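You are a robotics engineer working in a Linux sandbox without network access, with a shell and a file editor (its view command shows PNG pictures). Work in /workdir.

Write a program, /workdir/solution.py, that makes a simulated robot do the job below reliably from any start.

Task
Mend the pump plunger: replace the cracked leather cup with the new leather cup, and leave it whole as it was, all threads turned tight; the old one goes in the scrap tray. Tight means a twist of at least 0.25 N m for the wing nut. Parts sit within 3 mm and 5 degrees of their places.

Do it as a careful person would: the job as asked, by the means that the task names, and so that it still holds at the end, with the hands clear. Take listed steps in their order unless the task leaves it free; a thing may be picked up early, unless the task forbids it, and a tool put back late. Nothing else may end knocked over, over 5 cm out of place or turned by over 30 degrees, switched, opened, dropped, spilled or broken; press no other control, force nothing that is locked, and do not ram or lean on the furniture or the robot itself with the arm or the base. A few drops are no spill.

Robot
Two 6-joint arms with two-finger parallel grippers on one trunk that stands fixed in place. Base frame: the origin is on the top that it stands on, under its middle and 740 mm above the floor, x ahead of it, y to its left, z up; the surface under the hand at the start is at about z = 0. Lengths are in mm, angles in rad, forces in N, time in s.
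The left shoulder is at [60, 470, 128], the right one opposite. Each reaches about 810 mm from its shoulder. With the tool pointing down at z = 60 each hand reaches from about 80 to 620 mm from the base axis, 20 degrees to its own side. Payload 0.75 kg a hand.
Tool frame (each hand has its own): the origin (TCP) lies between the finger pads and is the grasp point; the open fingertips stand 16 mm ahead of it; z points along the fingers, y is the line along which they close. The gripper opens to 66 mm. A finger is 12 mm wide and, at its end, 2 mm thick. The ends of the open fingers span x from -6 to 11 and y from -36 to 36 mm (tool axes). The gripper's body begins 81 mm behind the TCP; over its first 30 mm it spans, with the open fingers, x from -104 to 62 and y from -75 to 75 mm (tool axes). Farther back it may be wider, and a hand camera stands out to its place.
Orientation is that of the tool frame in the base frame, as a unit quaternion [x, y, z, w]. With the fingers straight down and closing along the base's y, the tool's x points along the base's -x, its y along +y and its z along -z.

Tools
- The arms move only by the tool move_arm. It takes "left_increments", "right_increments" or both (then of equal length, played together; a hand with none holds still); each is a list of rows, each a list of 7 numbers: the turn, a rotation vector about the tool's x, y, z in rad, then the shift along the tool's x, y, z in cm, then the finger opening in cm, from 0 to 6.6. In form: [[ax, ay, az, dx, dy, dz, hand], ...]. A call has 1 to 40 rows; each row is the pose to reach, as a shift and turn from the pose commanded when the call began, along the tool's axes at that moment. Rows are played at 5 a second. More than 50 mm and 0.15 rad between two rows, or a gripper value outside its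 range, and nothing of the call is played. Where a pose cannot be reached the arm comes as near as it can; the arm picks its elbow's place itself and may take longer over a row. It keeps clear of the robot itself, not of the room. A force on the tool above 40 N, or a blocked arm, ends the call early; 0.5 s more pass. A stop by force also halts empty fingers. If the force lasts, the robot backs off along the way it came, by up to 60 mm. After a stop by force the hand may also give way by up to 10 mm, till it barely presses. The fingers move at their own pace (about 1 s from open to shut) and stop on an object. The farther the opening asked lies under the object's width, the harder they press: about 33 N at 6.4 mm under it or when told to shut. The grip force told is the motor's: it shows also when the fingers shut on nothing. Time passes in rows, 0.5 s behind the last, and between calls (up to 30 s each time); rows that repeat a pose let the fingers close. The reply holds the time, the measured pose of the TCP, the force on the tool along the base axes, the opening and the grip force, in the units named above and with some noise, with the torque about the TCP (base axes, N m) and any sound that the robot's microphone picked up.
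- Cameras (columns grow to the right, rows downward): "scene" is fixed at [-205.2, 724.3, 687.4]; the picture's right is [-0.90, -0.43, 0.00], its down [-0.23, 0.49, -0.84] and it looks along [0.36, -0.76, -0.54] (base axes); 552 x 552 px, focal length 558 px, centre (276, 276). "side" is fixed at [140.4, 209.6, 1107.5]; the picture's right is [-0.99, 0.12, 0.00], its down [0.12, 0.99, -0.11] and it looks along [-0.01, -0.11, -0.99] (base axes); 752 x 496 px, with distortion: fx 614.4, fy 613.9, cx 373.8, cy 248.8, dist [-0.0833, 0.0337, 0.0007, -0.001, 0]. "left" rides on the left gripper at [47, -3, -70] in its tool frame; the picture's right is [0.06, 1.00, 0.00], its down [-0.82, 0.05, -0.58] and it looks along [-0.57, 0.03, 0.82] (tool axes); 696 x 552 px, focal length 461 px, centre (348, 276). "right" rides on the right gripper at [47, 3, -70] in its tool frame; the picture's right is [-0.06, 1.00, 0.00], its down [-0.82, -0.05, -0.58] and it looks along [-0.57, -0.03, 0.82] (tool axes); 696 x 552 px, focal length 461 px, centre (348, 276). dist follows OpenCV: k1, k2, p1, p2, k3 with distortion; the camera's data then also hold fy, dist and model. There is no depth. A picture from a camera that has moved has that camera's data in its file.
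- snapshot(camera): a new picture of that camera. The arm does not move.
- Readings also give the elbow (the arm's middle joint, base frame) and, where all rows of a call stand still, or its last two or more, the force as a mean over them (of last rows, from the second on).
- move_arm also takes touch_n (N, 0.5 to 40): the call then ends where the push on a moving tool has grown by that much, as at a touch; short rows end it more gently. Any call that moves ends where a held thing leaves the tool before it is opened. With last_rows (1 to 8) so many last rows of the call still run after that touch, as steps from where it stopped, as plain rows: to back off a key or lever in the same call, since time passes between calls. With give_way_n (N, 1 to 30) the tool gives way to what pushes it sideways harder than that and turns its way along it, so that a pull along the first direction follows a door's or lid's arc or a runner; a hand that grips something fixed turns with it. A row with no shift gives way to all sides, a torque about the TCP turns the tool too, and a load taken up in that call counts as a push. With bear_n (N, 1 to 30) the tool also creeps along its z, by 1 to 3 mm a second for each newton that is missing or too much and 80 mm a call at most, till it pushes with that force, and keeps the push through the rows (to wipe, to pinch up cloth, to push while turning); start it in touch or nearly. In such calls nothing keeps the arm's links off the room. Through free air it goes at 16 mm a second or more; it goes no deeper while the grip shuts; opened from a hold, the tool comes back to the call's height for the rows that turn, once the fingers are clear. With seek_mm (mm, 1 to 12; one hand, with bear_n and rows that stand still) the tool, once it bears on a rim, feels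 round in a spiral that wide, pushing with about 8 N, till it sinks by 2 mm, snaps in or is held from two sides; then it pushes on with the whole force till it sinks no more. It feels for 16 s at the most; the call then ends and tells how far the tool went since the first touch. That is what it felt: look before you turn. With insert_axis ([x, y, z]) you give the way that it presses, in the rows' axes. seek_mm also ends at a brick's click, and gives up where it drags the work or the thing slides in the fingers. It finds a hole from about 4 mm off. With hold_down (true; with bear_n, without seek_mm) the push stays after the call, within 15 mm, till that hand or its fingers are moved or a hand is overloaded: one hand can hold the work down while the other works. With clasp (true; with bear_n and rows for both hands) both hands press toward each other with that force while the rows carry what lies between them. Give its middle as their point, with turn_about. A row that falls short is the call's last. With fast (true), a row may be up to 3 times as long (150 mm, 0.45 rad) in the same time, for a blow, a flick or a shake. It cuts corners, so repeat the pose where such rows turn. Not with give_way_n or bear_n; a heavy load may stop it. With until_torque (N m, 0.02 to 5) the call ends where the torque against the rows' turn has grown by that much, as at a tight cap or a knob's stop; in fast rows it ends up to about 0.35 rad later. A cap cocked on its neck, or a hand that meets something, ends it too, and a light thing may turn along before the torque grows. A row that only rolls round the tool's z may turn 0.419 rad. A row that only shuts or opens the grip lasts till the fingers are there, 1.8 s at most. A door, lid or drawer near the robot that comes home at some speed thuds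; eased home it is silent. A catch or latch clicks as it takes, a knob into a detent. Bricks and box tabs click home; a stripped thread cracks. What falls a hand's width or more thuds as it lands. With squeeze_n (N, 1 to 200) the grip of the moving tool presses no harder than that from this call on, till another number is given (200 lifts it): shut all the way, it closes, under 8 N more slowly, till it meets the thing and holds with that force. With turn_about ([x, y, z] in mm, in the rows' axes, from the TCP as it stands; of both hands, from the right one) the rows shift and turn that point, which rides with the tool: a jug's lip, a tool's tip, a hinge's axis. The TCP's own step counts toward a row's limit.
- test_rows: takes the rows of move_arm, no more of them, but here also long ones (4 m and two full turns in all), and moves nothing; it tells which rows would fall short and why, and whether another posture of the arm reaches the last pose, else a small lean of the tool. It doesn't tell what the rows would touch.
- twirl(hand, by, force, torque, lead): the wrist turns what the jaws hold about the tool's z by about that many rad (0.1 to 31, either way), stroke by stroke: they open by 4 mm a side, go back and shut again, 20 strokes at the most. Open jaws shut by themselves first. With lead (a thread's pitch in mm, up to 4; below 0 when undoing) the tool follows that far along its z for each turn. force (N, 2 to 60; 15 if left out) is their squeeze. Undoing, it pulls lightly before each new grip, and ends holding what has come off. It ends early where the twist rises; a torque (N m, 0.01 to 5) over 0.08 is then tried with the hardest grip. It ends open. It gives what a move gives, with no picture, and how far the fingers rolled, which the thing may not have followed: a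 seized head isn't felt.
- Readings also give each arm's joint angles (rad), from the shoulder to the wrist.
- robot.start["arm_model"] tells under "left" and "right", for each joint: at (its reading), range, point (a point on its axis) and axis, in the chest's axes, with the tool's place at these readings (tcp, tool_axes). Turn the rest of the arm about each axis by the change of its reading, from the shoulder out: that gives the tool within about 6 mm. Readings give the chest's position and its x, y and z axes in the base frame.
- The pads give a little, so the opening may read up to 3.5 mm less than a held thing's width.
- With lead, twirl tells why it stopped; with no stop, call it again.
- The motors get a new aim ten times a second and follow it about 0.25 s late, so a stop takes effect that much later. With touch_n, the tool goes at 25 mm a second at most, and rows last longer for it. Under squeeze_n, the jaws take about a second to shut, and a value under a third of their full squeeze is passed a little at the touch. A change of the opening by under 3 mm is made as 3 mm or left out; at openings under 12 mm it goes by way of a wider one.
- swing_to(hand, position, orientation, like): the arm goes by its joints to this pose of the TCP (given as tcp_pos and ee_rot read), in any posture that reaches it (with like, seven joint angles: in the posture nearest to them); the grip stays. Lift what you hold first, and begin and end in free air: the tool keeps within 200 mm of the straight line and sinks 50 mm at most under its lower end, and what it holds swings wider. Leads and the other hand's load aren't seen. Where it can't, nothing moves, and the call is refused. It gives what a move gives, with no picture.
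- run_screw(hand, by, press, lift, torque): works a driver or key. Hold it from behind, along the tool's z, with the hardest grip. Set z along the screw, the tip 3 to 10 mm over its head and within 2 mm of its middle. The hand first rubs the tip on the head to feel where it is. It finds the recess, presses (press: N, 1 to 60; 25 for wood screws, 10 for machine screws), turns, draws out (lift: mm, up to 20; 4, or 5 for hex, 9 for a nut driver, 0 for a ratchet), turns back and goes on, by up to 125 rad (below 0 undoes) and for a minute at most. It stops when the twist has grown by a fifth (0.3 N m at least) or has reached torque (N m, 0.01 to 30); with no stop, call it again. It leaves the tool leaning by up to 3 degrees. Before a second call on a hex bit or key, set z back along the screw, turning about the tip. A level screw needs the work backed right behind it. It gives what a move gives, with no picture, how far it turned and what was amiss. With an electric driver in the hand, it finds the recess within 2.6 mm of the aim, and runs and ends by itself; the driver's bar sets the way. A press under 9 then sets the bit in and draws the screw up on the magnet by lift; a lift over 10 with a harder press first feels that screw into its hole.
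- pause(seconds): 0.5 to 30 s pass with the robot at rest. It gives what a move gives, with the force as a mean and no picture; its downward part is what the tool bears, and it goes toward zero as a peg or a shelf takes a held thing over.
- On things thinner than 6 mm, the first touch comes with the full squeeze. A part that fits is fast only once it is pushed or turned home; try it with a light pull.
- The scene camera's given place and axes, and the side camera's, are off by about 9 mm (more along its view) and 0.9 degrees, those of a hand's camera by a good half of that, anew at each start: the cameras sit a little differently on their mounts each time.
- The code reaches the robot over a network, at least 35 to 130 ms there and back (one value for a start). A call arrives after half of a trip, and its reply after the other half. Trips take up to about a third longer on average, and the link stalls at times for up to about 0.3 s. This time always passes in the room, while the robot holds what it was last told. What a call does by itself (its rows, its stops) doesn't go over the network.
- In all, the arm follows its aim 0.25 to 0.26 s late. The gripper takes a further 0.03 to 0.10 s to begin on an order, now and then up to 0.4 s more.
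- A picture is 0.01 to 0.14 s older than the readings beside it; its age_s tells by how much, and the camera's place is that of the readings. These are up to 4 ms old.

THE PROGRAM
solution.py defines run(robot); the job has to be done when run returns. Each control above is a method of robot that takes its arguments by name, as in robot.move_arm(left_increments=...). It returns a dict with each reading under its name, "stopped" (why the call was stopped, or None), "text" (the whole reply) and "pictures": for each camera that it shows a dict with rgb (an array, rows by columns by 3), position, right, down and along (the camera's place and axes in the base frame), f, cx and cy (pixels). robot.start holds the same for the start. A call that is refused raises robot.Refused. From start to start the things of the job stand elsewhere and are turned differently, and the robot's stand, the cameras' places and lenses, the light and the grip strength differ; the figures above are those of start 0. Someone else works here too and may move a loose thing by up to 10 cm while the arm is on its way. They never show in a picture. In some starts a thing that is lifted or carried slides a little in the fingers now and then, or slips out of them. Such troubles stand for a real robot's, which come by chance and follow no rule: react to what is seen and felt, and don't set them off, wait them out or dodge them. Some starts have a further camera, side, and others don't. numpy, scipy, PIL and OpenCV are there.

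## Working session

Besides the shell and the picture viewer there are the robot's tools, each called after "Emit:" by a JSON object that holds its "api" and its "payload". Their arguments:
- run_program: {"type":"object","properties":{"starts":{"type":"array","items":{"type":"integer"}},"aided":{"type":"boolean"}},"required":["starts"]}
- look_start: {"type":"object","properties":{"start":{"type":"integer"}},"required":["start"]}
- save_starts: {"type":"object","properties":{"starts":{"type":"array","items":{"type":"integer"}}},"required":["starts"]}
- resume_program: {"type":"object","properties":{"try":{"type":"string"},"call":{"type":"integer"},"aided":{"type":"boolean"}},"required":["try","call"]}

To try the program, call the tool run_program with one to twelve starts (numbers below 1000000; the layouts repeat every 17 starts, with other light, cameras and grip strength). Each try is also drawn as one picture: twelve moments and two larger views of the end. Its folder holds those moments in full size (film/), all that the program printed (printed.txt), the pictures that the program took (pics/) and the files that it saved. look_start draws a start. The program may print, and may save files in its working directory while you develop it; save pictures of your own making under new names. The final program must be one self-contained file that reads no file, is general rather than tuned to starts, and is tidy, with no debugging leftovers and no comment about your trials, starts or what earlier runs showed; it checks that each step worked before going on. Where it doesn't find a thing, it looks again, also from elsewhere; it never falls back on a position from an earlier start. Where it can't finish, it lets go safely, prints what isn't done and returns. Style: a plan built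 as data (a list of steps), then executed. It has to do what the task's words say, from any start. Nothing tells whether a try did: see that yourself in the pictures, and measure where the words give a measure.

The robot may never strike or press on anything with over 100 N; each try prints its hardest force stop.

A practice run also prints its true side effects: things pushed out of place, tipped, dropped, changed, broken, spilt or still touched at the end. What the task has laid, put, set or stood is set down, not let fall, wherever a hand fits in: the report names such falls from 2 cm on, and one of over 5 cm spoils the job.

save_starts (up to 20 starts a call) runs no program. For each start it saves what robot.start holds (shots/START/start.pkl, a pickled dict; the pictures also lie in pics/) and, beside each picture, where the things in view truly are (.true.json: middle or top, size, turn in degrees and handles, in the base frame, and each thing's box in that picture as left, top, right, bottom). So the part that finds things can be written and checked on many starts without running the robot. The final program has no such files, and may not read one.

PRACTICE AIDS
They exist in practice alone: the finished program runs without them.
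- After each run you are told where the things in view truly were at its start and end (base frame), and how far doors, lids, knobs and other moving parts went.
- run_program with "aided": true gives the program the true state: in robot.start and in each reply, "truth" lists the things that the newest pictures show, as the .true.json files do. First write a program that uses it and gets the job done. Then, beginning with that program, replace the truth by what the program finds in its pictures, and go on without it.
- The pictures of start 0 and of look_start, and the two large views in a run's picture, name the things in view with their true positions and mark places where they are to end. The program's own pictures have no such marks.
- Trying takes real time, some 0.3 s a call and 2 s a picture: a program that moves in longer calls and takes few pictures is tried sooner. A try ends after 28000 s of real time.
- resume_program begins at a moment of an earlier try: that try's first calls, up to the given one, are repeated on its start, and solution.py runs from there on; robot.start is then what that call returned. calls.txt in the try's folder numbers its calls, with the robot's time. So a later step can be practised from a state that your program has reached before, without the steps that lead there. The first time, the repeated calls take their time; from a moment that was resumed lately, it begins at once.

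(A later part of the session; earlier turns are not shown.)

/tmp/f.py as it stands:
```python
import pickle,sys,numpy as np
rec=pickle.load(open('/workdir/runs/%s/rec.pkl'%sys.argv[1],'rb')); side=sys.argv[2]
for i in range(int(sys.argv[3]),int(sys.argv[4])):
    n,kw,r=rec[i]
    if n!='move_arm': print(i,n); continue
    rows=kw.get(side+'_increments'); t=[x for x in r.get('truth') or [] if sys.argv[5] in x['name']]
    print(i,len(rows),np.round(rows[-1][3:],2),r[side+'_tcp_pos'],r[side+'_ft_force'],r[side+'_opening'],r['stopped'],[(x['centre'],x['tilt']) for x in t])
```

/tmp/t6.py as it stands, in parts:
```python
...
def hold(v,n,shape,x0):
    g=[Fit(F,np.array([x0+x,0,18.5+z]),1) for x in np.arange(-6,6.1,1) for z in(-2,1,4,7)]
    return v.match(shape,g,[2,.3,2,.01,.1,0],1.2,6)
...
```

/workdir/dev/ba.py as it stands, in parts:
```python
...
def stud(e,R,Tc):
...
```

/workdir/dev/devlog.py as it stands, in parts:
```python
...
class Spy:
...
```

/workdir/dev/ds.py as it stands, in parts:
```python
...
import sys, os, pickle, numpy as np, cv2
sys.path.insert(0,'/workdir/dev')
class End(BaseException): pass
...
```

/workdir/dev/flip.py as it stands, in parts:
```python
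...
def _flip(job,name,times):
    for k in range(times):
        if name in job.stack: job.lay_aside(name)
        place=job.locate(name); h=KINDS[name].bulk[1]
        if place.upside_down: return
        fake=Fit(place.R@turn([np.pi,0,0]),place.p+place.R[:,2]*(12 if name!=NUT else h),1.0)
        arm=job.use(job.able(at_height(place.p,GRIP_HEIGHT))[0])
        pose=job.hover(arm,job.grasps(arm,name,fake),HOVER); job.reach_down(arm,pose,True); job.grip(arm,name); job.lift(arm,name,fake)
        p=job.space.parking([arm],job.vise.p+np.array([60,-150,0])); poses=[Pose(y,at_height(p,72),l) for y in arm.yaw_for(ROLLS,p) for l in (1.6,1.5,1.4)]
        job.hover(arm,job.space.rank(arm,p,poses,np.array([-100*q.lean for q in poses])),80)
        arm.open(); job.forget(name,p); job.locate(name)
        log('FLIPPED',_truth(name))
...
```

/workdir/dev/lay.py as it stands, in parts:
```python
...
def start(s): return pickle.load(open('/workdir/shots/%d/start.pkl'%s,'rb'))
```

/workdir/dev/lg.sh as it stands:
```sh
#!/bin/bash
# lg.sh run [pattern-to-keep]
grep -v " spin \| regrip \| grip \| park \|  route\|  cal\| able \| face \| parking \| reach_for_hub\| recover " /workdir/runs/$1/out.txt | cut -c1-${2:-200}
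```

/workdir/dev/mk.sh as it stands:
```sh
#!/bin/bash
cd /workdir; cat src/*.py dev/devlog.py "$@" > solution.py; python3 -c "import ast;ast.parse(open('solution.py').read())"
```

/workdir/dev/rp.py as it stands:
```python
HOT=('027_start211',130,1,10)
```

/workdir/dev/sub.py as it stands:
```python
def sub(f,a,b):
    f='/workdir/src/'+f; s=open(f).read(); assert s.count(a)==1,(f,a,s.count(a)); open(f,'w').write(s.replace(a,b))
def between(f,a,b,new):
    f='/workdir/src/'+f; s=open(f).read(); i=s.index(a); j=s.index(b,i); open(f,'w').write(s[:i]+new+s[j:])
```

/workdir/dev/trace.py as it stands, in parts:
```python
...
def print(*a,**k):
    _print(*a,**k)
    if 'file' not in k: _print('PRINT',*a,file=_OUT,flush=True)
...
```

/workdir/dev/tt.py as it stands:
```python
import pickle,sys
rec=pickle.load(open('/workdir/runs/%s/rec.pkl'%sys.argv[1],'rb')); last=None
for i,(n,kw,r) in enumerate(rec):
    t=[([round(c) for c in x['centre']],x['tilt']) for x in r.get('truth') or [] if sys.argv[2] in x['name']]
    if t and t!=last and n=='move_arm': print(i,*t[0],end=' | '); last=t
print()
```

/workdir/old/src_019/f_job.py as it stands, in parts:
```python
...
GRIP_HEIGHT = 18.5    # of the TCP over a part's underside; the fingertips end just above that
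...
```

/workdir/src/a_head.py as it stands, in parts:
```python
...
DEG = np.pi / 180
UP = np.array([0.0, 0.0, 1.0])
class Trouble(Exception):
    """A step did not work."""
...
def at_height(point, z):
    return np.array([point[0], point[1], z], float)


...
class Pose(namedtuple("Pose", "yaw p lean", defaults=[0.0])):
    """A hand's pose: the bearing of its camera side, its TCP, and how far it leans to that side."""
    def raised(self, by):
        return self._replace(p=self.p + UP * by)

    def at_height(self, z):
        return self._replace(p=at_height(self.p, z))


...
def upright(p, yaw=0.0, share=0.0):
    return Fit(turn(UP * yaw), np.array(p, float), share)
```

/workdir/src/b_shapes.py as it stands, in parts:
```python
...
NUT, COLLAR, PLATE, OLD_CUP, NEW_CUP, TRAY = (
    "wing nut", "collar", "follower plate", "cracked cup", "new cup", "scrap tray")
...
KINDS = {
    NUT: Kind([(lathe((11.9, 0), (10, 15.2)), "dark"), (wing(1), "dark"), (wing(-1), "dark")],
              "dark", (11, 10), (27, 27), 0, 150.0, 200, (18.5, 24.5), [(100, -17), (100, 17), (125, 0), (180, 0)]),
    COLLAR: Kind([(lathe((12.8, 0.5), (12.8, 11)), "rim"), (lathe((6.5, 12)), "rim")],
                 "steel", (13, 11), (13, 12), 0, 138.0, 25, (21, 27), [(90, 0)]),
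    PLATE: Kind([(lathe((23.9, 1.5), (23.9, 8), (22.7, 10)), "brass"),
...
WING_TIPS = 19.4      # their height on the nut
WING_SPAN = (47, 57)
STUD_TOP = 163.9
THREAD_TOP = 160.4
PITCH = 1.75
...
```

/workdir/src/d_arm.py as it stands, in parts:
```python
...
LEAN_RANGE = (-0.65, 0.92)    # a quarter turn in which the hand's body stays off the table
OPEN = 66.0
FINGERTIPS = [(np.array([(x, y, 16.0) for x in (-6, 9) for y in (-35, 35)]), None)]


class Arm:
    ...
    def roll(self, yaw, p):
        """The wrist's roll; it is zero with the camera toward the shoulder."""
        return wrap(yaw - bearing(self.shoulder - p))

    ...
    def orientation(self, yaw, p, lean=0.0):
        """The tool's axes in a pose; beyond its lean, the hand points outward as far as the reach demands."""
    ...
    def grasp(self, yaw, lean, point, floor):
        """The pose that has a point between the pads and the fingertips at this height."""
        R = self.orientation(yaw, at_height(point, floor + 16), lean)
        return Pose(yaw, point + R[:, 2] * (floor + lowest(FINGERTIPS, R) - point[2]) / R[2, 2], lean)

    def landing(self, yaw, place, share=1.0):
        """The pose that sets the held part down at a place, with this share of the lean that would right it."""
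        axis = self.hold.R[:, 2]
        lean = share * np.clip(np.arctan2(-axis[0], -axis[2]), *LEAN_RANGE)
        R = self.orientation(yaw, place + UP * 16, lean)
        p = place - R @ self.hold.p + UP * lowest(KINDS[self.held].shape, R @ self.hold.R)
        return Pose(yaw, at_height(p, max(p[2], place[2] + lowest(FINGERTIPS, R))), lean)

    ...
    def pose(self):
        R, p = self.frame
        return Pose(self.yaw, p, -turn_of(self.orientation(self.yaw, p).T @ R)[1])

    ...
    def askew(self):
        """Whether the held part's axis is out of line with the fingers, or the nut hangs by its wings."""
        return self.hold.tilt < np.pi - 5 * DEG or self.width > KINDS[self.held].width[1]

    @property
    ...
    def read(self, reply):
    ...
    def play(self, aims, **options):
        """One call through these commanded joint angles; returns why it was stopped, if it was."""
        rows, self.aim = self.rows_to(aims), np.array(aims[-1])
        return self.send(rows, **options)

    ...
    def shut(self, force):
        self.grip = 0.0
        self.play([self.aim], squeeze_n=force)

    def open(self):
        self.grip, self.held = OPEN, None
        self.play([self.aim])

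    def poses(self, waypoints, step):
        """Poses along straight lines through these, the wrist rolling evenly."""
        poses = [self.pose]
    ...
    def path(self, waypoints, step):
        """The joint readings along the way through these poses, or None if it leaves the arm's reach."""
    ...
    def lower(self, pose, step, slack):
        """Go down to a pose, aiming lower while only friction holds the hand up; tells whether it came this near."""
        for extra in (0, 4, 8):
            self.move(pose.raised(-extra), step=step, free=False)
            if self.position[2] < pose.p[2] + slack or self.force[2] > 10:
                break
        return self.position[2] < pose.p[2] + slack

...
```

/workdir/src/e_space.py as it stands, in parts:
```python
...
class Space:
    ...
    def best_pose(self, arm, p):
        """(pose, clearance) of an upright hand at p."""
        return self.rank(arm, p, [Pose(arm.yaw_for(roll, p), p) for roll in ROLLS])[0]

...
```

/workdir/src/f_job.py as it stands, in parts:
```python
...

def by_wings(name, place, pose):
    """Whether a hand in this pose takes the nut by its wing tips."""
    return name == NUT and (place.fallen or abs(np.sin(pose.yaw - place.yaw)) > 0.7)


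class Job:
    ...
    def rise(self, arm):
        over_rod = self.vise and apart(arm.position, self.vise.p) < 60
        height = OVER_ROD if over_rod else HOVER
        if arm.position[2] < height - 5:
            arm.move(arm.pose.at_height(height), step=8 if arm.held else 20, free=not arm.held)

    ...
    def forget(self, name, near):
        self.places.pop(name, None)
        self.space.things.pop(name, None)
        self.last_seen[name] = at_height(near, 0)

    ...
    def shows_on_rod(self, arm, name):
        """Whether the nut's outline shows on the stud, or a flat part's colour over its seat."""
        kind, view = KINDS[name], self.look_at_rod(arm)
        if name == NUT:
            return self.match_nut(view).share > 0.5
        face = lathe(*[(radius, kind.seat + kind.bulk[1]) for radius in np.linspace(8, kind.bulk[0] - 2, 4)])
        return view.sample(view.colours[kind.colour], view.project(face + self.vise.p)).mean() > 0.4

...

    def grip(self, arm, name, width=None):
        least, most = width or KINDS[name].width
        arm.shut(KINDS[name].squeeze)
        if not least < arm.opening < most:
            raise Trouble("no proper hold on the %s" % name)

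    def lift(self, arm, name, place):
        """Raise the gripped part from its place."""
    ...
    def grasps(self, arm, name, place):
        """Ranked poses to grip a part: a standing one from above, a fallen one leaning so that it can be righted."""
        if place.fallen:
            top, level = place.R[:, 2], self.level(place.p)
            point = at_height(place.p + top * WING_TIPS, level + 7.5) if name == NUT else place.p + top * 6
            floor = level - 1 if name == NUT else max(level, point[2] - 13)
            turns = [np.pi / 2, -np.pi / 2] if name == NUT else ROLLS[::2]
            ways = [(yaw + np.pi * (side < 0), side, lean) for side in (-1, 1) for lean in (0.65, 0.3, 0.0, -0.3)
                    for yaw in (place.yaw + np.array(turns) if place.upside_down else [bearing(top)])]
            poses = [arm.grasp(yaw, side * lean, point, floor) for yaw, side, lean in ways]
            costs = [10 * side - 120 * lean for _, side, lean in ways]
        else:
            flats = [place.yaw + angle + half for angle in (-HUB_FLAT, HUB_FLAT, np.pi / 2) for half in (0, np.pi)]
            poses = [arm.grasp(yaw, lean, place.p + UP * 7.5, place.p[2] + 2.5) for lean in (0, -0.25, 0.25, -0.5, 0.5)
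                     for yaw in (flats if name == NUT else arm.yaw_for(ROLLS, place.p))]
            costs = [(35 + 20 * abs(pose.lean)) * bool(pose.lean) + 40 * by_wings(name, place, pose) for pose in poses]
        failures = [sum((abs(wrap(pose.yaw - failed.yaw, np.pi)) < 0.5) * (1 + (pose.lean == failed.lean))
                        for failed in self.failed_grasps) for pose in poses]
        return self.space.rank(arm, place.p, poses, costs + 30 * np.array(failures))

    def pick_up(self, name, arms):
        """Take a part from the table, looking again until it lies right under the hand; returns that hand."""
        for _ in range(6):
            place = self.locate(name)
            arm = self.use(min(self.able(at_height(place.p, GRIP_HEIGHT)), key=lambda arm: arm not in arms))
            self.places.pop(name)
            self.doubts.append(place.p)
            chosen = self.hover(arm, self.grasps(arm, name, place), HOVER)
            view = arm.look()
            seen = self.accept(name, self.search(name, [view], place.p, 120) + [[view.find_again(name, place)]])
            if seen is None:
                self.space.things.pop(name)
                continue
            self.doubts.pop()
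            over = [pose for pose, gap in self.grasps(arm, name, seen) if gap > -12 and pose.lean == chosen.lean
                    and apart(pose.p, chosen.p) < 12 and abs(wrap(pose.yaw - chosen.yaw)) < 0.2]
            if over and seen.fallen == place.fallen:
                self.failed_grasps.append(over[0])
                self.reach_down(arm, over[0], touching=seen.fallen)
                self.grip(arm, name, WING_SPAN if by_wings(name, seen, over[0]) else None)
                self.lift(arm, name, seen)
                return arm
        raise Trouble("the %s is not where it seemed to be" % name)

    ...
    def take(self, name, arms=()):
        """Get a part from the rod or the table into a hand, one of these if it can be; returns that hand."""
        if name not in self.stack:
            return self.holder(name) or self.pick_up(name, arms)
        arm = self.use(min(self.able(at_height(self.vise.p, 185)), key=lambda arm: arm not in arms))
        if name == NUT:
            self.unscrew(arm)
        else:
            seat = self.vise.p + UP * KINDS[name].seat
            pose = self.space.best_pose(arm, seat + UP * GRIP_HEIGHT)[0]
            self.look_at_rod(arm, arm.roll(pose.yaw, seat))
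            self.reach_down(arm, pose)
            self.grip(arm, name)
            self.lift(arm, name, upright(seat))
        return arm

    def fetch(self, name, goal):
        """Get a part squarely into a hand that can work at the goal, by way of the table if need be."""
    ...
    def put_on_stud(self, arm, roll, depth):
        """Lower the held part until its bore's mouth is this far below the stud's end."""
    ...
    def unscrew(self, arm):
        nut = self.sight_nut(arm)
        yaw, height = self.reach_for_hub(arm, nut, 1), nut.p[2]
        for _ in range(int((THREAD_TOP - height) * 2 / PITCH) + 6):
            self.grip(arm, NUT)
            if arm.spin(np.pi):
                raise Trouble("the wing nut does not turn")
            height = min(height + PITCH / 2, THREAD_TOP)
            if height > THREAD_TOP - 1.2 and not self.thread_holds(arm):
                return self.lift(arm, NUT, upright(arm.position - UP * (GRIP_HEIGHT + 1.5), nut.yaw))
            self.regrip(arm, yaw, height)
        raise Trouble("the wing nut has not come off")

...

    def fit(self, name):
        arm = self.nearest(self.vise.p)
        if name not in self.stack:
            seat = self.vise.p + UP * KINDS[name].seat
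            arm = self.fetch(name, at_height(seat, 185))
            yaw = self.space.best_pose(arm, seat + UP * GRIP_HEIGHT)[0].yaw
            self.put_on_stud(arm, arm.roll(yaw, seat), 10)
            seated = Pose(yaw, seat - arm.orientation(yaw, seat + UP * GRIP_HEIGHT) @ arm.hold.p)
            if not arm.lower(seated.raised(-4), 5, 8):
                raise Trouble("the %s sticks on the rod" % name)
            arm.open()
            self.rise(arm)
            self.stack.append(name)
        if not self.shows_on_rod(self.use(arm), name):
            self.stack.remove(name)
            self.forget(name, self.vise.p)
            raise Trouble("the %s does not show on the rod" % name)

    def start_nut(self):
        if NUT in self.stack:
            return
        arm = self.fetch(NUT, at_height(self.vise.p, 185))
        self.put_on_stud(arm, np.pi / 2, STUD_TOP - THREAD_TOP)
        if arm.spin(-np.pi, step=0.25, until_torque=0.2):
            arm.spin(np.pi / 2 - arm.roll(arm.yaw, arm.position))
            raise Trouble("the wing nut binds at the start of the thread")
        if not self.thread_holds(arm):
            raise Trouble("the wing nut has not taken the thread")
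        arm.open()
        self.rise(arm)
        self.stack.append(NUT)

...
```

View /workdir/runs/033_start24/film.png

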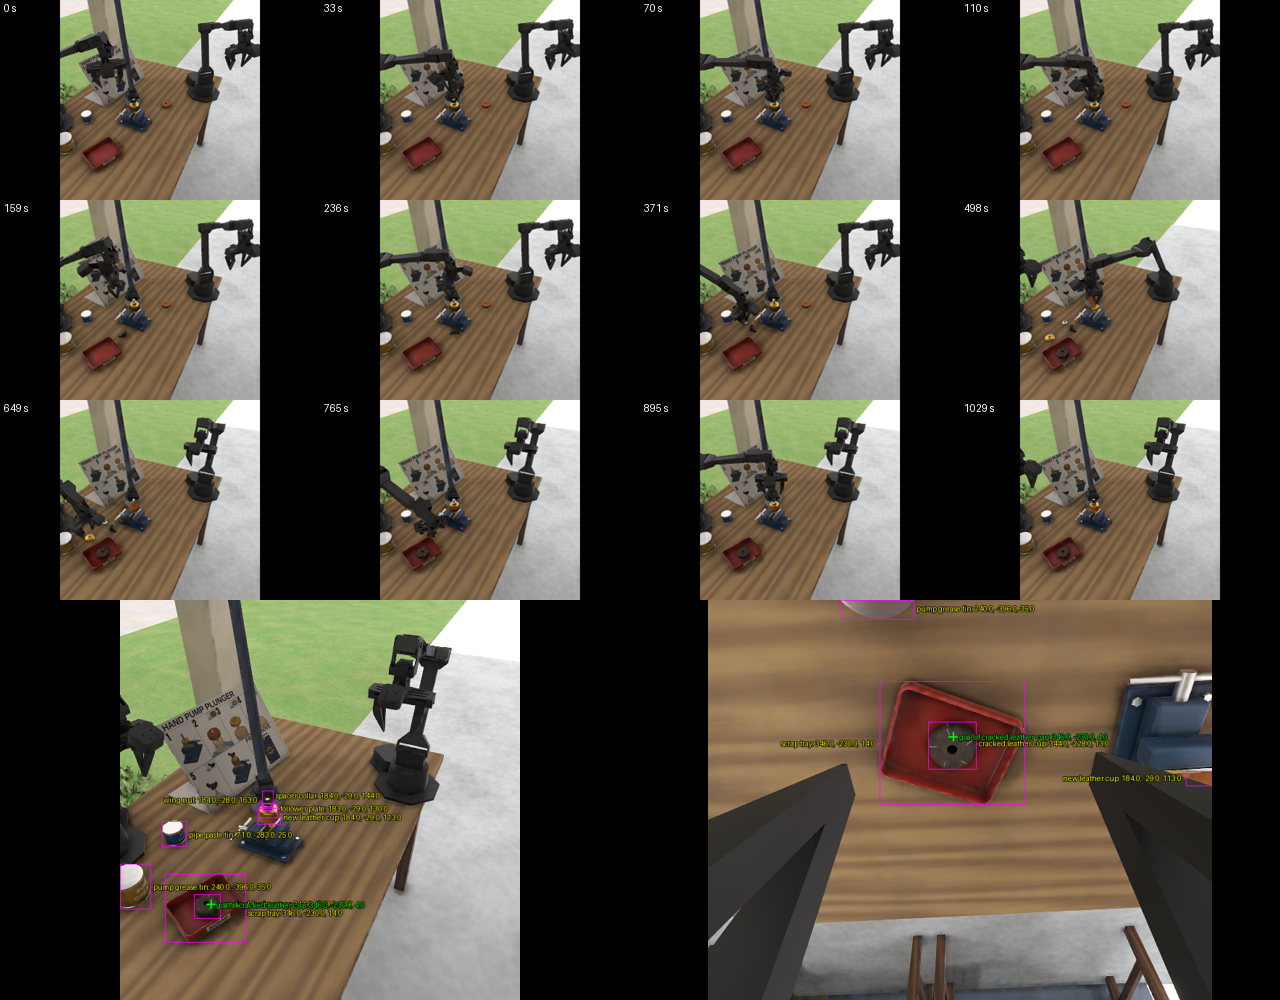

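```bash
cd /workdir; cat > /tmp/e.py <<'E'
import sys; sys.path.insert(0,'/workdir/dev')
from sub import *
sub('b_shapes.py','''WING_SPAN = (47, 57)
''','''WING_SPAN = (47, 57)
ANY_HOLD = (13, 62)   # wider than the bare stud
''')
sub('d_arm.py','''        """Whether the held part's axis is out of line with the fingers, or the nut hangs by its wings."""
        return self.hold.tilt < np.pi - 5 * DEG or self.width > KINDS[self.held].width[1]
''','''        """Whether the held part's axis is out of line with the fingers, or they do not have it by its proper faces."""
        least, most = KINDS[self.held].width
        return self.hold.tilt < np.pi - 5 * DEG or not least < self.width < most
''')
sub('d_arm.py','''lean = share * np.clip(np.arctan2(-axis[0], -axis[2]), *LEAN_RANGE)''','''lean = share * np.clip(np.arctan2(-axis[0], -axis[2]), *LEAN_RANGE) * (abs(axis[1]) < 0.7)''')
sub('f_job.py','''    return name == NUT and (place.fallen or abs(np.sin(pose.yaw - place.yaw)) > 0.7)''','''    return name == NUT and abs(np.sin(pose.yaw - place.yaw)) > 0.7''')
sub('f_job.py','''            costs = [10 * side - 120 * lean for _, side, lean in ways]
''','''            costs = [16 * side - 120 * lean for _, side, lean in ways]
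            if name == NUT:    # by the hub it cannot be righted, but fetched out of a corner
                poses += [arm.grasp(place.yaw + half, 0.0, place.p + top * 7.5, level + 2.5) for half in (0, np.pi)]
                costs += [40, 40]
''')
sub('f_job.py','''self.grip(arm, name, WING_SPAN if by_wings(name, seen, over[0]) else None)''','''self.grip(arm, name, WING_SPAN if by_wings(name, seen, over[0]) else ANY_HOLD)''')
sub('f_job.py','''    def grip(self, arm, name, width=None):
        least, most = width or KINDS[name].width
        arm.shut(KINDS[name].squeeze)
        if not least < arm.opening < most:
''','''    def grip(self, arm, name, width):
        arm.shut(KINDS[name].squeeze)
        if not width[0] < arm.opening < width[1]:
''')
sub('f_job.py','''            self.grip(arm, name)
            self.lift(arm, name, upright(seat))''','''            self.grip(arm, name, ANY_HOLD)
            self.lift(arm, name, upright(seat))''')
s=open('/workdir/src/f_job.py').read(); print(s.count('self.grip(arm, NUT)\n')); open('/workdir/src/f_job.py','w').write(s.replace('self.grip(arm, NUT)\n','self.grip(arm, NUT, KINDS[NUT].width)\n'))
between('f_job.py','    def fit(self, name):','    def start_nut(self):','''    def fit(self, name):
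        """Slide a part down the rod to its seat; one that fell on to the rod is taken up again first."""
        seat = self.vise.p + UP * KINDS[name].seat
        arm = self.fetch(name, at_height(seat, 185))
        yaw = self.space.best_pose(arm, seat + UP * GRIP_HEIGHT)[0].yaw
        self.put_on_stud(arm, arm.roll(yaw, seat), 10)
        seated = Pose(yaw, seat - arm.orientation(yaw, seat + UP * GRIP_HEIGHT) @ arm.hold.p)
        if not arm.lower(seated.raised(-4), 5, 8):
            raise Trouble("the %s sticks on the rod" % name)
        arm.open()
        self.rise(arm)
        self.stack.append(name)
        if not self.shows_on_rod(arm, name):
            self.stack.remove(name)
            self.forget(name, self.vise.p)
            raise Trouble("the %s does not show on the rod" % name)

''')
E
cat dev/sub.py; python3 /tmp/e.py; grep -n -A3 "def start_nut" src/f_job.py; sed -i 's/job.grip(arm,name)/job.grip(arm,name,ANY_HOLD)/' dev/flip.py; echo "HOT=('033_start18',111,2,4)" > dev/rp.py && dev/mk.sh dev/trace.py dev/hot.py dev/rp.py; sed -n '108,114p' runs/033_start18/calls.txt | cut -c1-100
```

```text
def sub(f,a,b):
    f='/workdir/src/'+f; s=open(f).read(); assert s.count(a)==1,(f,a,s.count(a)); open(f,'w').write(s.replace(a,b))
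def between(f,a,b,new):
    f='/workdir/src/'+f; s=open(f).read(); i=s.index(a); j=s.index(b,i); open(f,'w').write(s[:i]+new+s[j:])
2
513:    def start_nut(self):
514-        if NUT in self.stack:
515-            return
516-        arm = self.fetch(NUT, at_height(self.vise.p, 185))
108 168.9 s move_arm
109 169.0 s test_rows
110 171.0 s move_arm
111 171.0 s snapshot
112 171.5 s test_rows
113 173.1 s move_arm
114 173.1 s snapshot
```

```bash
cd /workdir; cat > /tmp/e.py <<'E'
import sys; sys.path.insert(0,'/workdir/dev')
from sub import *
sub('f_job.py','''                self.grip(arm, name, WING_SPAN if by_wings(name, seen, over[0]) else ANY_HOLD)
''','''                width = ANY_HOLD if seen.fallen else KINDS[name].width
                self.grip(arm, name, WING_SPAN if by_wings(name, seen, over[0]) else width)
''')
E
python3 /tmp/e.py; echo "HOT=('033_start18',107,2,4)" > dev/rp.py && dev/mk.sh dev/trace.py dev/hot.py dev/rp.py
```

```text
(no output)
```

Emit:
{"api": "resume_program", "payload": {"try": "033_start18", "call": 107, "aided": true}}

```text
start 18: the program ran to its end; ended at 229 s after 44 calls; force stops 0; side effects: none; picture: runs/034_start18/film.png
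truly, at the start (base frame, mm): new leather cup middle [100.0, 168.0, 9.0], turned -19.0 degrees; follower plate middle [184.0, -28.0, 130.0], turned 135.0 degrees; spacer collar middle [184.0, -28.0, 144.0], turned 135.0 degrees; wing nut middle [184.0, -28.0, 163.0], turned 135.0 degrees; cracked leather cup middle [184.0, -28.0, 113.0], turned 135.0 degrees; scrap top [365.0, -41.0, 4.0], turned 142.0 degrees; scrap tray middle [365.0, -41.0, 14.0], turned 142.0 degrees; pipe paste tin middle [71.0, -283.0, 25.0], turned 155.0 degrees; pump grease tin middle [240.0, -396.0, 35.0], turned 155.0 degrees
truly, at the end (base frame, mm): new leather cup middle [100.0, 168.0, 9.0], turned -19.0 degrees; follower plate middle [326.0, -241.0, 8.0], turned 108.0 degrees; spacer collar middle [325.0, -240.0, 22.0], turned 106.0 degrees; wing nut middle [264.0, -145.0, 13.0], turned -102.0 degrees; cracked leather cup middle [185.0, -28.0, 113.0], turned 136.0 degrees; scrap top [365.0, -41.0, 4.0], turned 142.0 degrees; scrap tray middle [365.0, -41.0, 14.0], turned 142.0 degrees; pipe paste tin middle [71.0, -283.0, 25.0], turned 155.0 degrees
Trying to lay the collar aside: something is in the way under the collar.
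Trying to lay the collar aside: something is in the way under the collar.
Trying to lay the collar aside: something is in the way under the collar.
Trying to lay the collar aside: the collar does not lie where it was set down.
```

```bash
cd /workdir; dev/lg.sh 034_start18 200 | head -40; python3 dev/tt.py 034_start18 collar; python3 dev/tt.py 034_start18 plate
```

```text
HOT at lay the collar aside
#108-111 shows_on_rod [R, collar] -> True [ 185.  -112.6  230.9] roll -0.00 F[1. 3. 2.] Mz -0.01 op 66.1 
=== #111 lay the collar aside t=177.2
#114-126 reach_down [R, Pose([190.6 -23.7 156.5] yaw -106 lean 0.00)] -> None rod+[  0.6  -0.7 142.6] roll 0.00 F[0. 1. 3.] Mz -0.05 op 66.1 
#127-128 lift [R, collar, Fit([190.6 -23.7 138. ] yaw 0 tilt 0.0 sh 0.00)] -> None rod+[ -3.1 -11.8 206.6] roll -0.00 F[-2. -9. -6.] Mz -0.02 op 44.1 Fit([-0.7  0.   3.5] yaw 0 tilt 179.1 sh 1.00)
#130 hover Pose([  99.6 -180.5   16.1] yaw -128 lean -0.02) rank 0 gap 24
#131-131 sight_hold [view] -> None [  98.3 -134.    82.6] roll -0.55 F[-2.  0.  1.] Mz -0.01 op 44.1 Fit([-1.8  1.   2.8] yaw 0 tilt 178.9 sh 0.88) TRUE [92.0, -136.0] z78.0 yaw 115.0 tilt 2
#128-132 set_down [R, [ 100. -180.    0.]] TROUBLE something is in the way under the collar
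PRINT Trying to lay the collar aside: something is in the way under the collar.
#135 hover Pose([ 249.6 -252.1   16.2] yaw -131 lean 0.02) rank 0 gap 36
#136-136 sight_hold [view] -> None [ 302.6 -244.4   81.8] roll 0.11 F[1. 0. 2.] Mz 0.02 op 44.1 Fit([-1.6  1.1  2.7] yaw 0 tilt 178.5 sh 0.81) TRUE [295.0, -247.0] z79.0 yaw 112.0 tilt 0
#133-137 set_down [R, [ 250. -250.    0.]] TROUBLE something is in the way under the collar
PRINT Trying to lay the collar aside: something is in the way under the collar.
#140 hover Pose([ 359.  -201.7   16.2] yaw -153 lean 0.03) rank 0 gap 33
#141-141 sight_hold [view] -> None [ 392.6 -209.5   55.2] roll -0.20 F[2. 0. 1.] Mz 0.02 op 44.1 Fit([-1.6  1.   2.7] yaw 0 tilt 177.8 sh 0.85) TRUE [386.0, -213.0] z52.0 yaw 90.0 tilt 0
#138-142 set_down [R, [ 360. -200.    0.]] TROUBLE something is in the way under the collar
PRINT Trying to lay the collar aside: something is in the way under the collar.
#145 hover Pose([ 309.5 -241.8   16.3] yaw -137 lean 0.04) rank 0 gap 34
#146-146 sight_hold [view] -> None [ 336.1 -239.2   73. ] roll 0.06 F[1. 0. 1.] Mz -0.02 op 44.1 Fit([-1.5  1.   2.6] yaw 0 tilt 178.1 sh 0.84) TRUE [329.0, -242.0] z69.0 yaw 106.0 tilt 2
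#151 spot collar 0.26 -> None  TRUE [325.0, -240.0] z16.0 yaw 106.0 tilt 0 | others [(335, -231, 0, 0.0)]
#143-151 set_down [R, [ 310. -240.    0.]] TROUBLE the collar does not lie where it was set down
PRINT Trying to lay the collar aside: the collar does not lie where it was set down.
FAILED
2 [184, -28, 144] 0 | 105 [184, -29, 200] 0 | 107 [184, -32, 164] 38 | 128 [180, -38, 209] 2 | 130 [92, -136, 85] 2 | 132 [93, -146, 46] 1 | 133 [90, -107, 94] 3 | 135 [295, -248, 85] 0 | 137 [279, -245, 35] 1 | 138 [320, -238, 90] 2 | 140 [386, -213, 58] 0 | 142 [375, -204, 36] 3 | 143 [400, -202, 75] 4 | 145 [329, -242, 76] 2 | 147 [322, -242, 29] 1 | 148 [325, -240, 22] 1 | 149 [325, -240, 22] 0 | 
2 [184, -28, 130] 0 | 127 [185, -28, 130] 0 | 128 [181, -38, 195] 2 | 130 [93, -137, 71] 2 | 132 [94, -146, 32] 1 | 133 [91, -107, 80] 3 | 135 [296, -248, 71] 0 | 137 [280, -246, 21] 1 | 138 [321, -238, 76] 2 | 140 [386, -214, 44] 0 | 142 [377, -204, 22] 3 | 143 [401, -203, 61] 4 | 145 [330, -243, 62] 2 | 147 [323, -243, 15] 1 | 148 [326, -241, 8] 1 | 149 [326, -241, 8] 0 | 
```

```bash
cd /workdir; cat > /tmp/e.py <<'E'
import sys; sys.path.insert(0,'/workdir/dev')
from sub import *
sub('b_shapes.py','''ANY_HOLD = (13, 62)   # wider than the bare stud
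''','')
sub('f_job.py','''def by_wings(name, place, pose):''','''def slant_width(name):
    """The openings of a hold on a part that may stand at a slant; all are wider than the bare stud."""
    return 13, KINDS[name].width[1] + 3


def by_wings(name, place, pose):''')
sub('f_job.py','width = ANY_HOLD if','width = slant_width(name) if')
sub('f_job.py','self.grip(arm, name, ANY_HOLD)','self.grip(arm, name, slant_width(name))')
E
python3 /tmp/e.py; sed -i 's/ANY_HOLD/slant_width(name)/' dev/flip.py; echo "HOT=('033_start18',111,2,4)" > dev/rp.py && dev/mk.sh dev/trace.py dev/hot.py dev/rp.py
```

```text
(no output)
```

Emit:
{"api": "resume_program", "payload": {"try": "033_start18", "call": 111, "aided": true}}

```text
start 18: the program ran to its end; ended at 224 s after 39 calls; force stops 1, the hardest at 51 N; side effects: none; picture: runs/035_start18/film.png
truly, at the start (base frame, mm): new leather cup middle [100.0, 168.0, 9.0], turned -19.0 degrees; follower plate middle [184.0, -28.0, 130.0], turned 135.0 degrees; spacer collar middle [184.0, -28.0, 144.0], turned 135.0 degrees; wing nut middle [184.0, -28.0, 163.0], turned 135.0 degrees; cracked leather cup middle [184.0, -28.0, 113.0], turned 135.0 degrees; scrap top [365.0, -41.0, 4.0], turned 142.0 degrees; scrap tray middle [365.0, -41.0, 14.0], turned 142.0 degrees; pipe paste tin middle [71.0, -283.0, 25.0], turned 155.0 degrees; pump grease tin middle [240.0, -396.0, 35.0], turned 155.0 degrees
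truly, at the end (base frame, mm): new leather cup middle [100.0, 168.0, 9.0], turned -19.0 degrees; follower plate middle [240.0, -254.0, 8.0], turned 115.0 degrees; spacer collar middle [101.0, -179.0, 6.0], turned 138.0 degrees; wing nut middle [264.0, -145.0, 13.0], turned -102.0 degrees; cracked leather cup middle [184.0, -28.0, 113.0], turned 135.0 degrees; scrap top [365.0, -41.0, 4.0], turned 142.0 degrees; pump grease tin middle [240.0, -396.0, 35.0], turned 155.0 degrees; pipe paste tin middle [71.0, -283.0, 25.0], turned 155.0 degrees; scrap tray middle [365.0, -41.0, 14.0], turned 142.0 degrees
```

```bash
cd /workdir; dev/lg.sh 035_start18 220 | head -24; python3 dev/tt.py 035_start18 collar; python3 /tmp/f.py 035_start18 right 118 130 collar
```

```text
HOT at lay the collar aside
=== #111 lay the collar aside t=171.0
#114-121 reach_down [R, Pose([190.6 -23.7 156.5] yaw -106 lean 0.00)] -> None rod+[ -0.5  -0.1 155.7] roll 0.00 F[2. 8. 2.] Mz 0.01 op 66.1 
#122-123 lift [R, collar, Fit([190.6 -23.7 138. ] yaw 0 tilt 0.0 sh 0.00)] -> None rod+[  0.4   0.3 208.6] roll 0.00 F[-2. -6. -4.] Mz 0.04 op 20.1 Fit([-0.5 -0.  16.3] yaw 0 tilt 179.9 sh 1.00)
#125 hover Pose([  99.7 -180.3   16. ] yaw -128 lean -0.00) rank 0 gap 24
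#126-126 sight_hold [view] -> None [  99.  -180.9   63.1] roll -0.53 F[-0.  1.  4.] Mz -0.04 op 20.1 Fit([-0.5 -0.  16.3] yaw 0 tilt 179.9 sh 0.00) TRUE [90.0, -188.0] z58.0 yaw 116.0 tilt 35
#129 move_arm t=198.1 stopped in row 1 (right hand): the force on the tool passed its limit at 51 N (the readings are from after the stop); the commanded pose is now the measured one
#131 spot collar 0.26 -> Fit([ 107.6 -174.6   -0.7] yaw -0 tilt 0.0 sh 0.70)  TRUE [101.0, -179.0] z0.0 yaw 138.0 tilt 0 | others []
#123-131 set_down [R, [ 100. -180.    0.]] -> view [ 115.3 -185.9   63.3] roll -0.45 F[ 0. -0. -4.] Mz -0.01 op 65.7 
=== #131 lay the follower plate aside t=199.4
#134-140 reach_down [R, Pose([190.6 -23.7 140.5] yaw -106 lean 0.00)] -> None rod+[ -0.1   0.  139.7] roll -0.00 F[0. 1. 2.] Mz 0.00 op 65.7 
#141-142 lift [R, follower plate, Fit([190.6 -23.7 122. ] yaw 0 tilt 0.0 sh 0.00)] -> None rod+[  0.6   0.4 209.5] roll -0.00 F[-2. -6. -4.] Mz -0.01 op 44.5 Fit([-0.  -0.  17.4] yaw 0 tilt 180.0 sh 1.00)
#144 hover Pose([ 250. -250.   16.] yaw -131 lean -0.00) rank 0 gap 40
#145-145 sight_hold [view] -> None [ 249.7 -251.5   61.1] roll 0.00 F[1. 1. 2.] Mz 0.05 op 44.5 Fit([-1.3 -0.3 17.6] yaw 0 tilt 178.9 sh 0.72) TRUE [243.0, -256.0] z45.0 yaw 112.0 tilt 0
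#150 spot follower plate 0.26 -> Fit([ 247.8 -249.4   -0.9] yaw -0 tilt 0.0 sh 0.72)  TRUE [240.0, -254.0] z0.0 yaw 115.0 tilt 0 | others []
#142-150 set_down [R, [ 250. -250.    0.]] -> view [ 238.7 -242.6   63.6] roll -0.04 F[-0.  0. -4.] Mz -0.02 op 66.1 
2 [184, -28, 144] 0 | 105 [184, -29, 200] 0 | 107 [184, -32, 164] 38 | 122 [183, -31, 164] 34 | 123 [184, -30, 219] 34 | 125 [90, -188, 74] 35 | 127 [93, -186, 35] 35 | 128 [94, -186, 26] 35 | 129 [101, -179, 6] 0 | 
118 1 [-0.13 -0.06 -0.22  6.6 ] [192.7, -33.4, 184.7] [0.1, 0.2, -2.9] 66.1 None [([184.0, -32.0, 164.0], 38)]
119 1 [0.42 0.05 0.46 6.6 ] [192.5, -34.5, 185.5] [3.0, 10.6, 2.8] 66.1 None [([184.0, -32.0, 164.0], 38)]
120 5 [-0.28  0.15  4.    6.6 ] [192.6, -33.3, 158.8] [-0.2, 1.2, 3.0] 66.1 None [([184.0, -32.0, 164.0], 38)]
121 1 [ 0.18 -0.04 -0.69  6.6 ] [192.0, -34.2, 155.8] [1.9, 8.2, 1.6] 66.1 None [([184.0, -32.0, 164.0], 38)]
122 1 [0. 0. 0. 0.] [192.3, -34.6, 154.4] [1.7, 6.5, 0.1] 20.1 None [([183.0, -31.0, 164.0], 34)]
123 9 [-0.18 -0.16 -5.22  0.  ] [192.9, -33.7, 208.7] [-1.8, -5.7, -3.7] 20.1 None [([184.0, -30.0, 219.0], 34)]
124 test_rows
125 16 [17.26  4.89 15.73  0.  ] [102.3, -191.1, 63.9] [-0.3, 1.4, 3.5] 20.1 None [([90.0, -188.0, 74.0], 35)]
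126 snapshot
127 5 [-0.09  0.11  3.73  0.  ] [104.0, -189.6, 25.3] [0.0, 1.8, 1.7] 20.1 None [([93.0, -186.0, 35.0], 35)]
128 7 [0.02 0.13 1.29 0.  ] [104.9, -189.1, 16.5] [-1.1, -6.0, 17.9] 20.1 None [([94.0, -186.0, 26.0], 35)]
129 1 [0.  0.  0.  6.6] [117.3, -197.4, 17.1] [-1.1, -2.3, 1.0] 51.7 stopped in row 1 (right hand): the force on the tool passed its limit at 51 N (the readings are from after the stop); the commanded pose is now the measured one [([101.0, -179.0, 6.0], 0)]
```

```bash
cd /workdir; cat > /tmp/e.py <<'E'
import sys; sys.path.insert(0,'/workdir/dev')
from sub import *
sub('d_arm.py','''    def open(self):
        self.grip, self.held = OPEN, None
''','''    def open(self):
        """Open the fingers; if they press on something, ease off first so that they do not catch on it."""
        if self.force[2] > PRESSING:
            self.play([self.q + self.lag[:, 0]])
        self.grip, self.held = OPEN, None
''')
sub('d_arm.py','self.force[2] > 10:','self.force[2] > PRESSING:')
sub('d_arm.py','''OPEN = 66.0
''','''OPEN = 66.0
PRESSING = 10.0               # N of upward force, more than the joints' friction feigns
''')
E
python3 /tmp/e.py; echo "HOT=('033_start19',185,1,6)" > dev/rp.py && dev/mk.sh dev/trace.py dev/hot.py dev/rp.py
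```

```text
(no output)
```

Emit:
{"api": "resume_program", "payload": {"try": "033_start19", "call": 185, "aided": true}}

```text
start 19: the program ran to its end; ended at 414 s after 49 calls; force stops 0; side effects: none; picture: runs/036_start19/film.png
truly, at the start (base frame, mm): new leather cup middle [105.0, 339.0, 9.0], turned -173.0 degrees; follower plate middle [160.0, 100.0, 130.0], turned 90.0 degrees; spacer collar middle [160.0, 100.0, 144.0], turned 90.0 degrees; wing nut middle [160.0, 100.0, 163.0], turned 90.0 degrees; cracked leather cup middle [160.0, 100.0, 113.0], turned 90.0 degrees; scrap top [206.0, -122.0, 4.0], turned 53.0 degrees
truly, at the end (base frame, mm): new leather cup middle [105.0, 339.0, 9.0], turned -173.0 degrees; follower plate middle [160.0, 100.0, 130.0], turned 90.0 degrees; spacer collar middle [160.0, 100.0, 144.0], turned 90.0 degrees; wing nut middle [303.0, 349.0, 10.0], turned -26.0 degrees; cracked leather cup middle [160.0, 100.0, 113.0], turned 90.0 degrees; scrap top [206.0, -122.0, 4.0], turned 53.0 degrees
```

```bash
cd /workdir; dev/lg.sh 036_start19 200 | sed 's/| others.*//' | head -24; python3 dev/tt.py 036_start19 "wing nut" | tr '|' '\n' | tail -8 | tr '\n' '|'
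```

```text
HOT at lay the wing nut aside
=== #185 lay the wing nut aside t=311.5
#185-200 scan [[348.98 240.43   0.  ]] -> [view, view, view, view]  
#200 spot wing nut 0.47 -> None  TRUE [250.0, 155.0] z-10.0 yaw 45.0 tilt 99 
#202 spot wing nut 0.47 -> None  TRUE [250.0, 155.0] z-10.0 yaw 45.0 tilt 99 
#202-217 scan [[260. 330.   0.]] -> [view, view, view, view]  
#217 spot wing nut 0.4 -> Fit([240.4 159.1  13.8] yaw 44 tilt 98.8 sh 0.52)  TRUE [250.0, 155.0] z-10.0 yaw 45.0 tilt 99 
#220 hover Pose([245.3 153.5  18.5] yaw 224 lean 0.00) rank 0 gap 6
#221 spot wing nut 0.26 -> Fit([240.  157.1  13.3] yaw 44 tilt 98.6 sh 0.44)  TRUE [250.0, 155.0] z-10.0 yaw 45.0 tilt 99 
#221-223 reach_down [L, Pose([244.9 151.6  18.5] yaw 224 lean 0.00)] -> None [245.3 151.1  18.5] roll 1.82 F[ 0. -0.  3.] Mz 0.02 op 65.8 
#224-225 lift [L, wing nut, Fit([240.  157.1  13.3] yaw 44 tilt 98.6 sh 0.44)] -> None [244.7 153.7  58.2] roll 1.82 F[ 1. -0. -5.] Mz -0.02 op 15.3 Fit([0.1 0.  3.6] yaw -180 tilt 81.6 sh 1.00)
#227 hover Pose([310.1 350.   16. ] yaw 154 lean -0.00) rank 0 gap 96
#228-228 sight_hold [view] -> None [310.1 349.5  61.6] roll 0.00 F[2. 0. 4.] Mz 0.02 op 15.1 Fit([0.1 0.  3.6] yaw -180 tilt 81.6 sh 0.00) TRUE [305.0, 351.0] z37.0 yaw -28.0 tilt 92
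#234 spot wing nut 0.26 -> Fit([312.  352.9  13.1] yaw -26 tilt 98.9 sh 0.62)  TRUE [303.0, 349.0] z-10.0 yaw -26.0 tilt 100 
#225-234 set_down [L, [310. 350.   0.]] -> view [309.7 347.1  60.9] roll 0.00 F[ 1.  1. -5.] Mz 0.02 op 66.0 
 224 [249, 154, 11] 93 | 225 [249, 156, 52] 93 | 227 [305, 351, 56] 92 | 229 [304, 350, 19] 92 | 230 [304, 350, 12] 92 | 231 [304, 350, 12] 91 | 232 [303, 349, 10] 100 | |
```

```bash
cd /workdir; cp -r src old/src_037; cat > dev/noside.py <<'E'
# practice only: behave as if there were no side camera
_spy_init=Spy.__init__
def _spy_init2(s,robot):
    _spy_init(s,robot); s.start=dict(s.start); s.start['pictures']={k:v for k,v in s.start['pictures'].items() if k!='side'}
Spy.__init__=_spy_init2
E
dev/mk.sh dev/trace.py dev/noside.py
```

```text
(no output)
```

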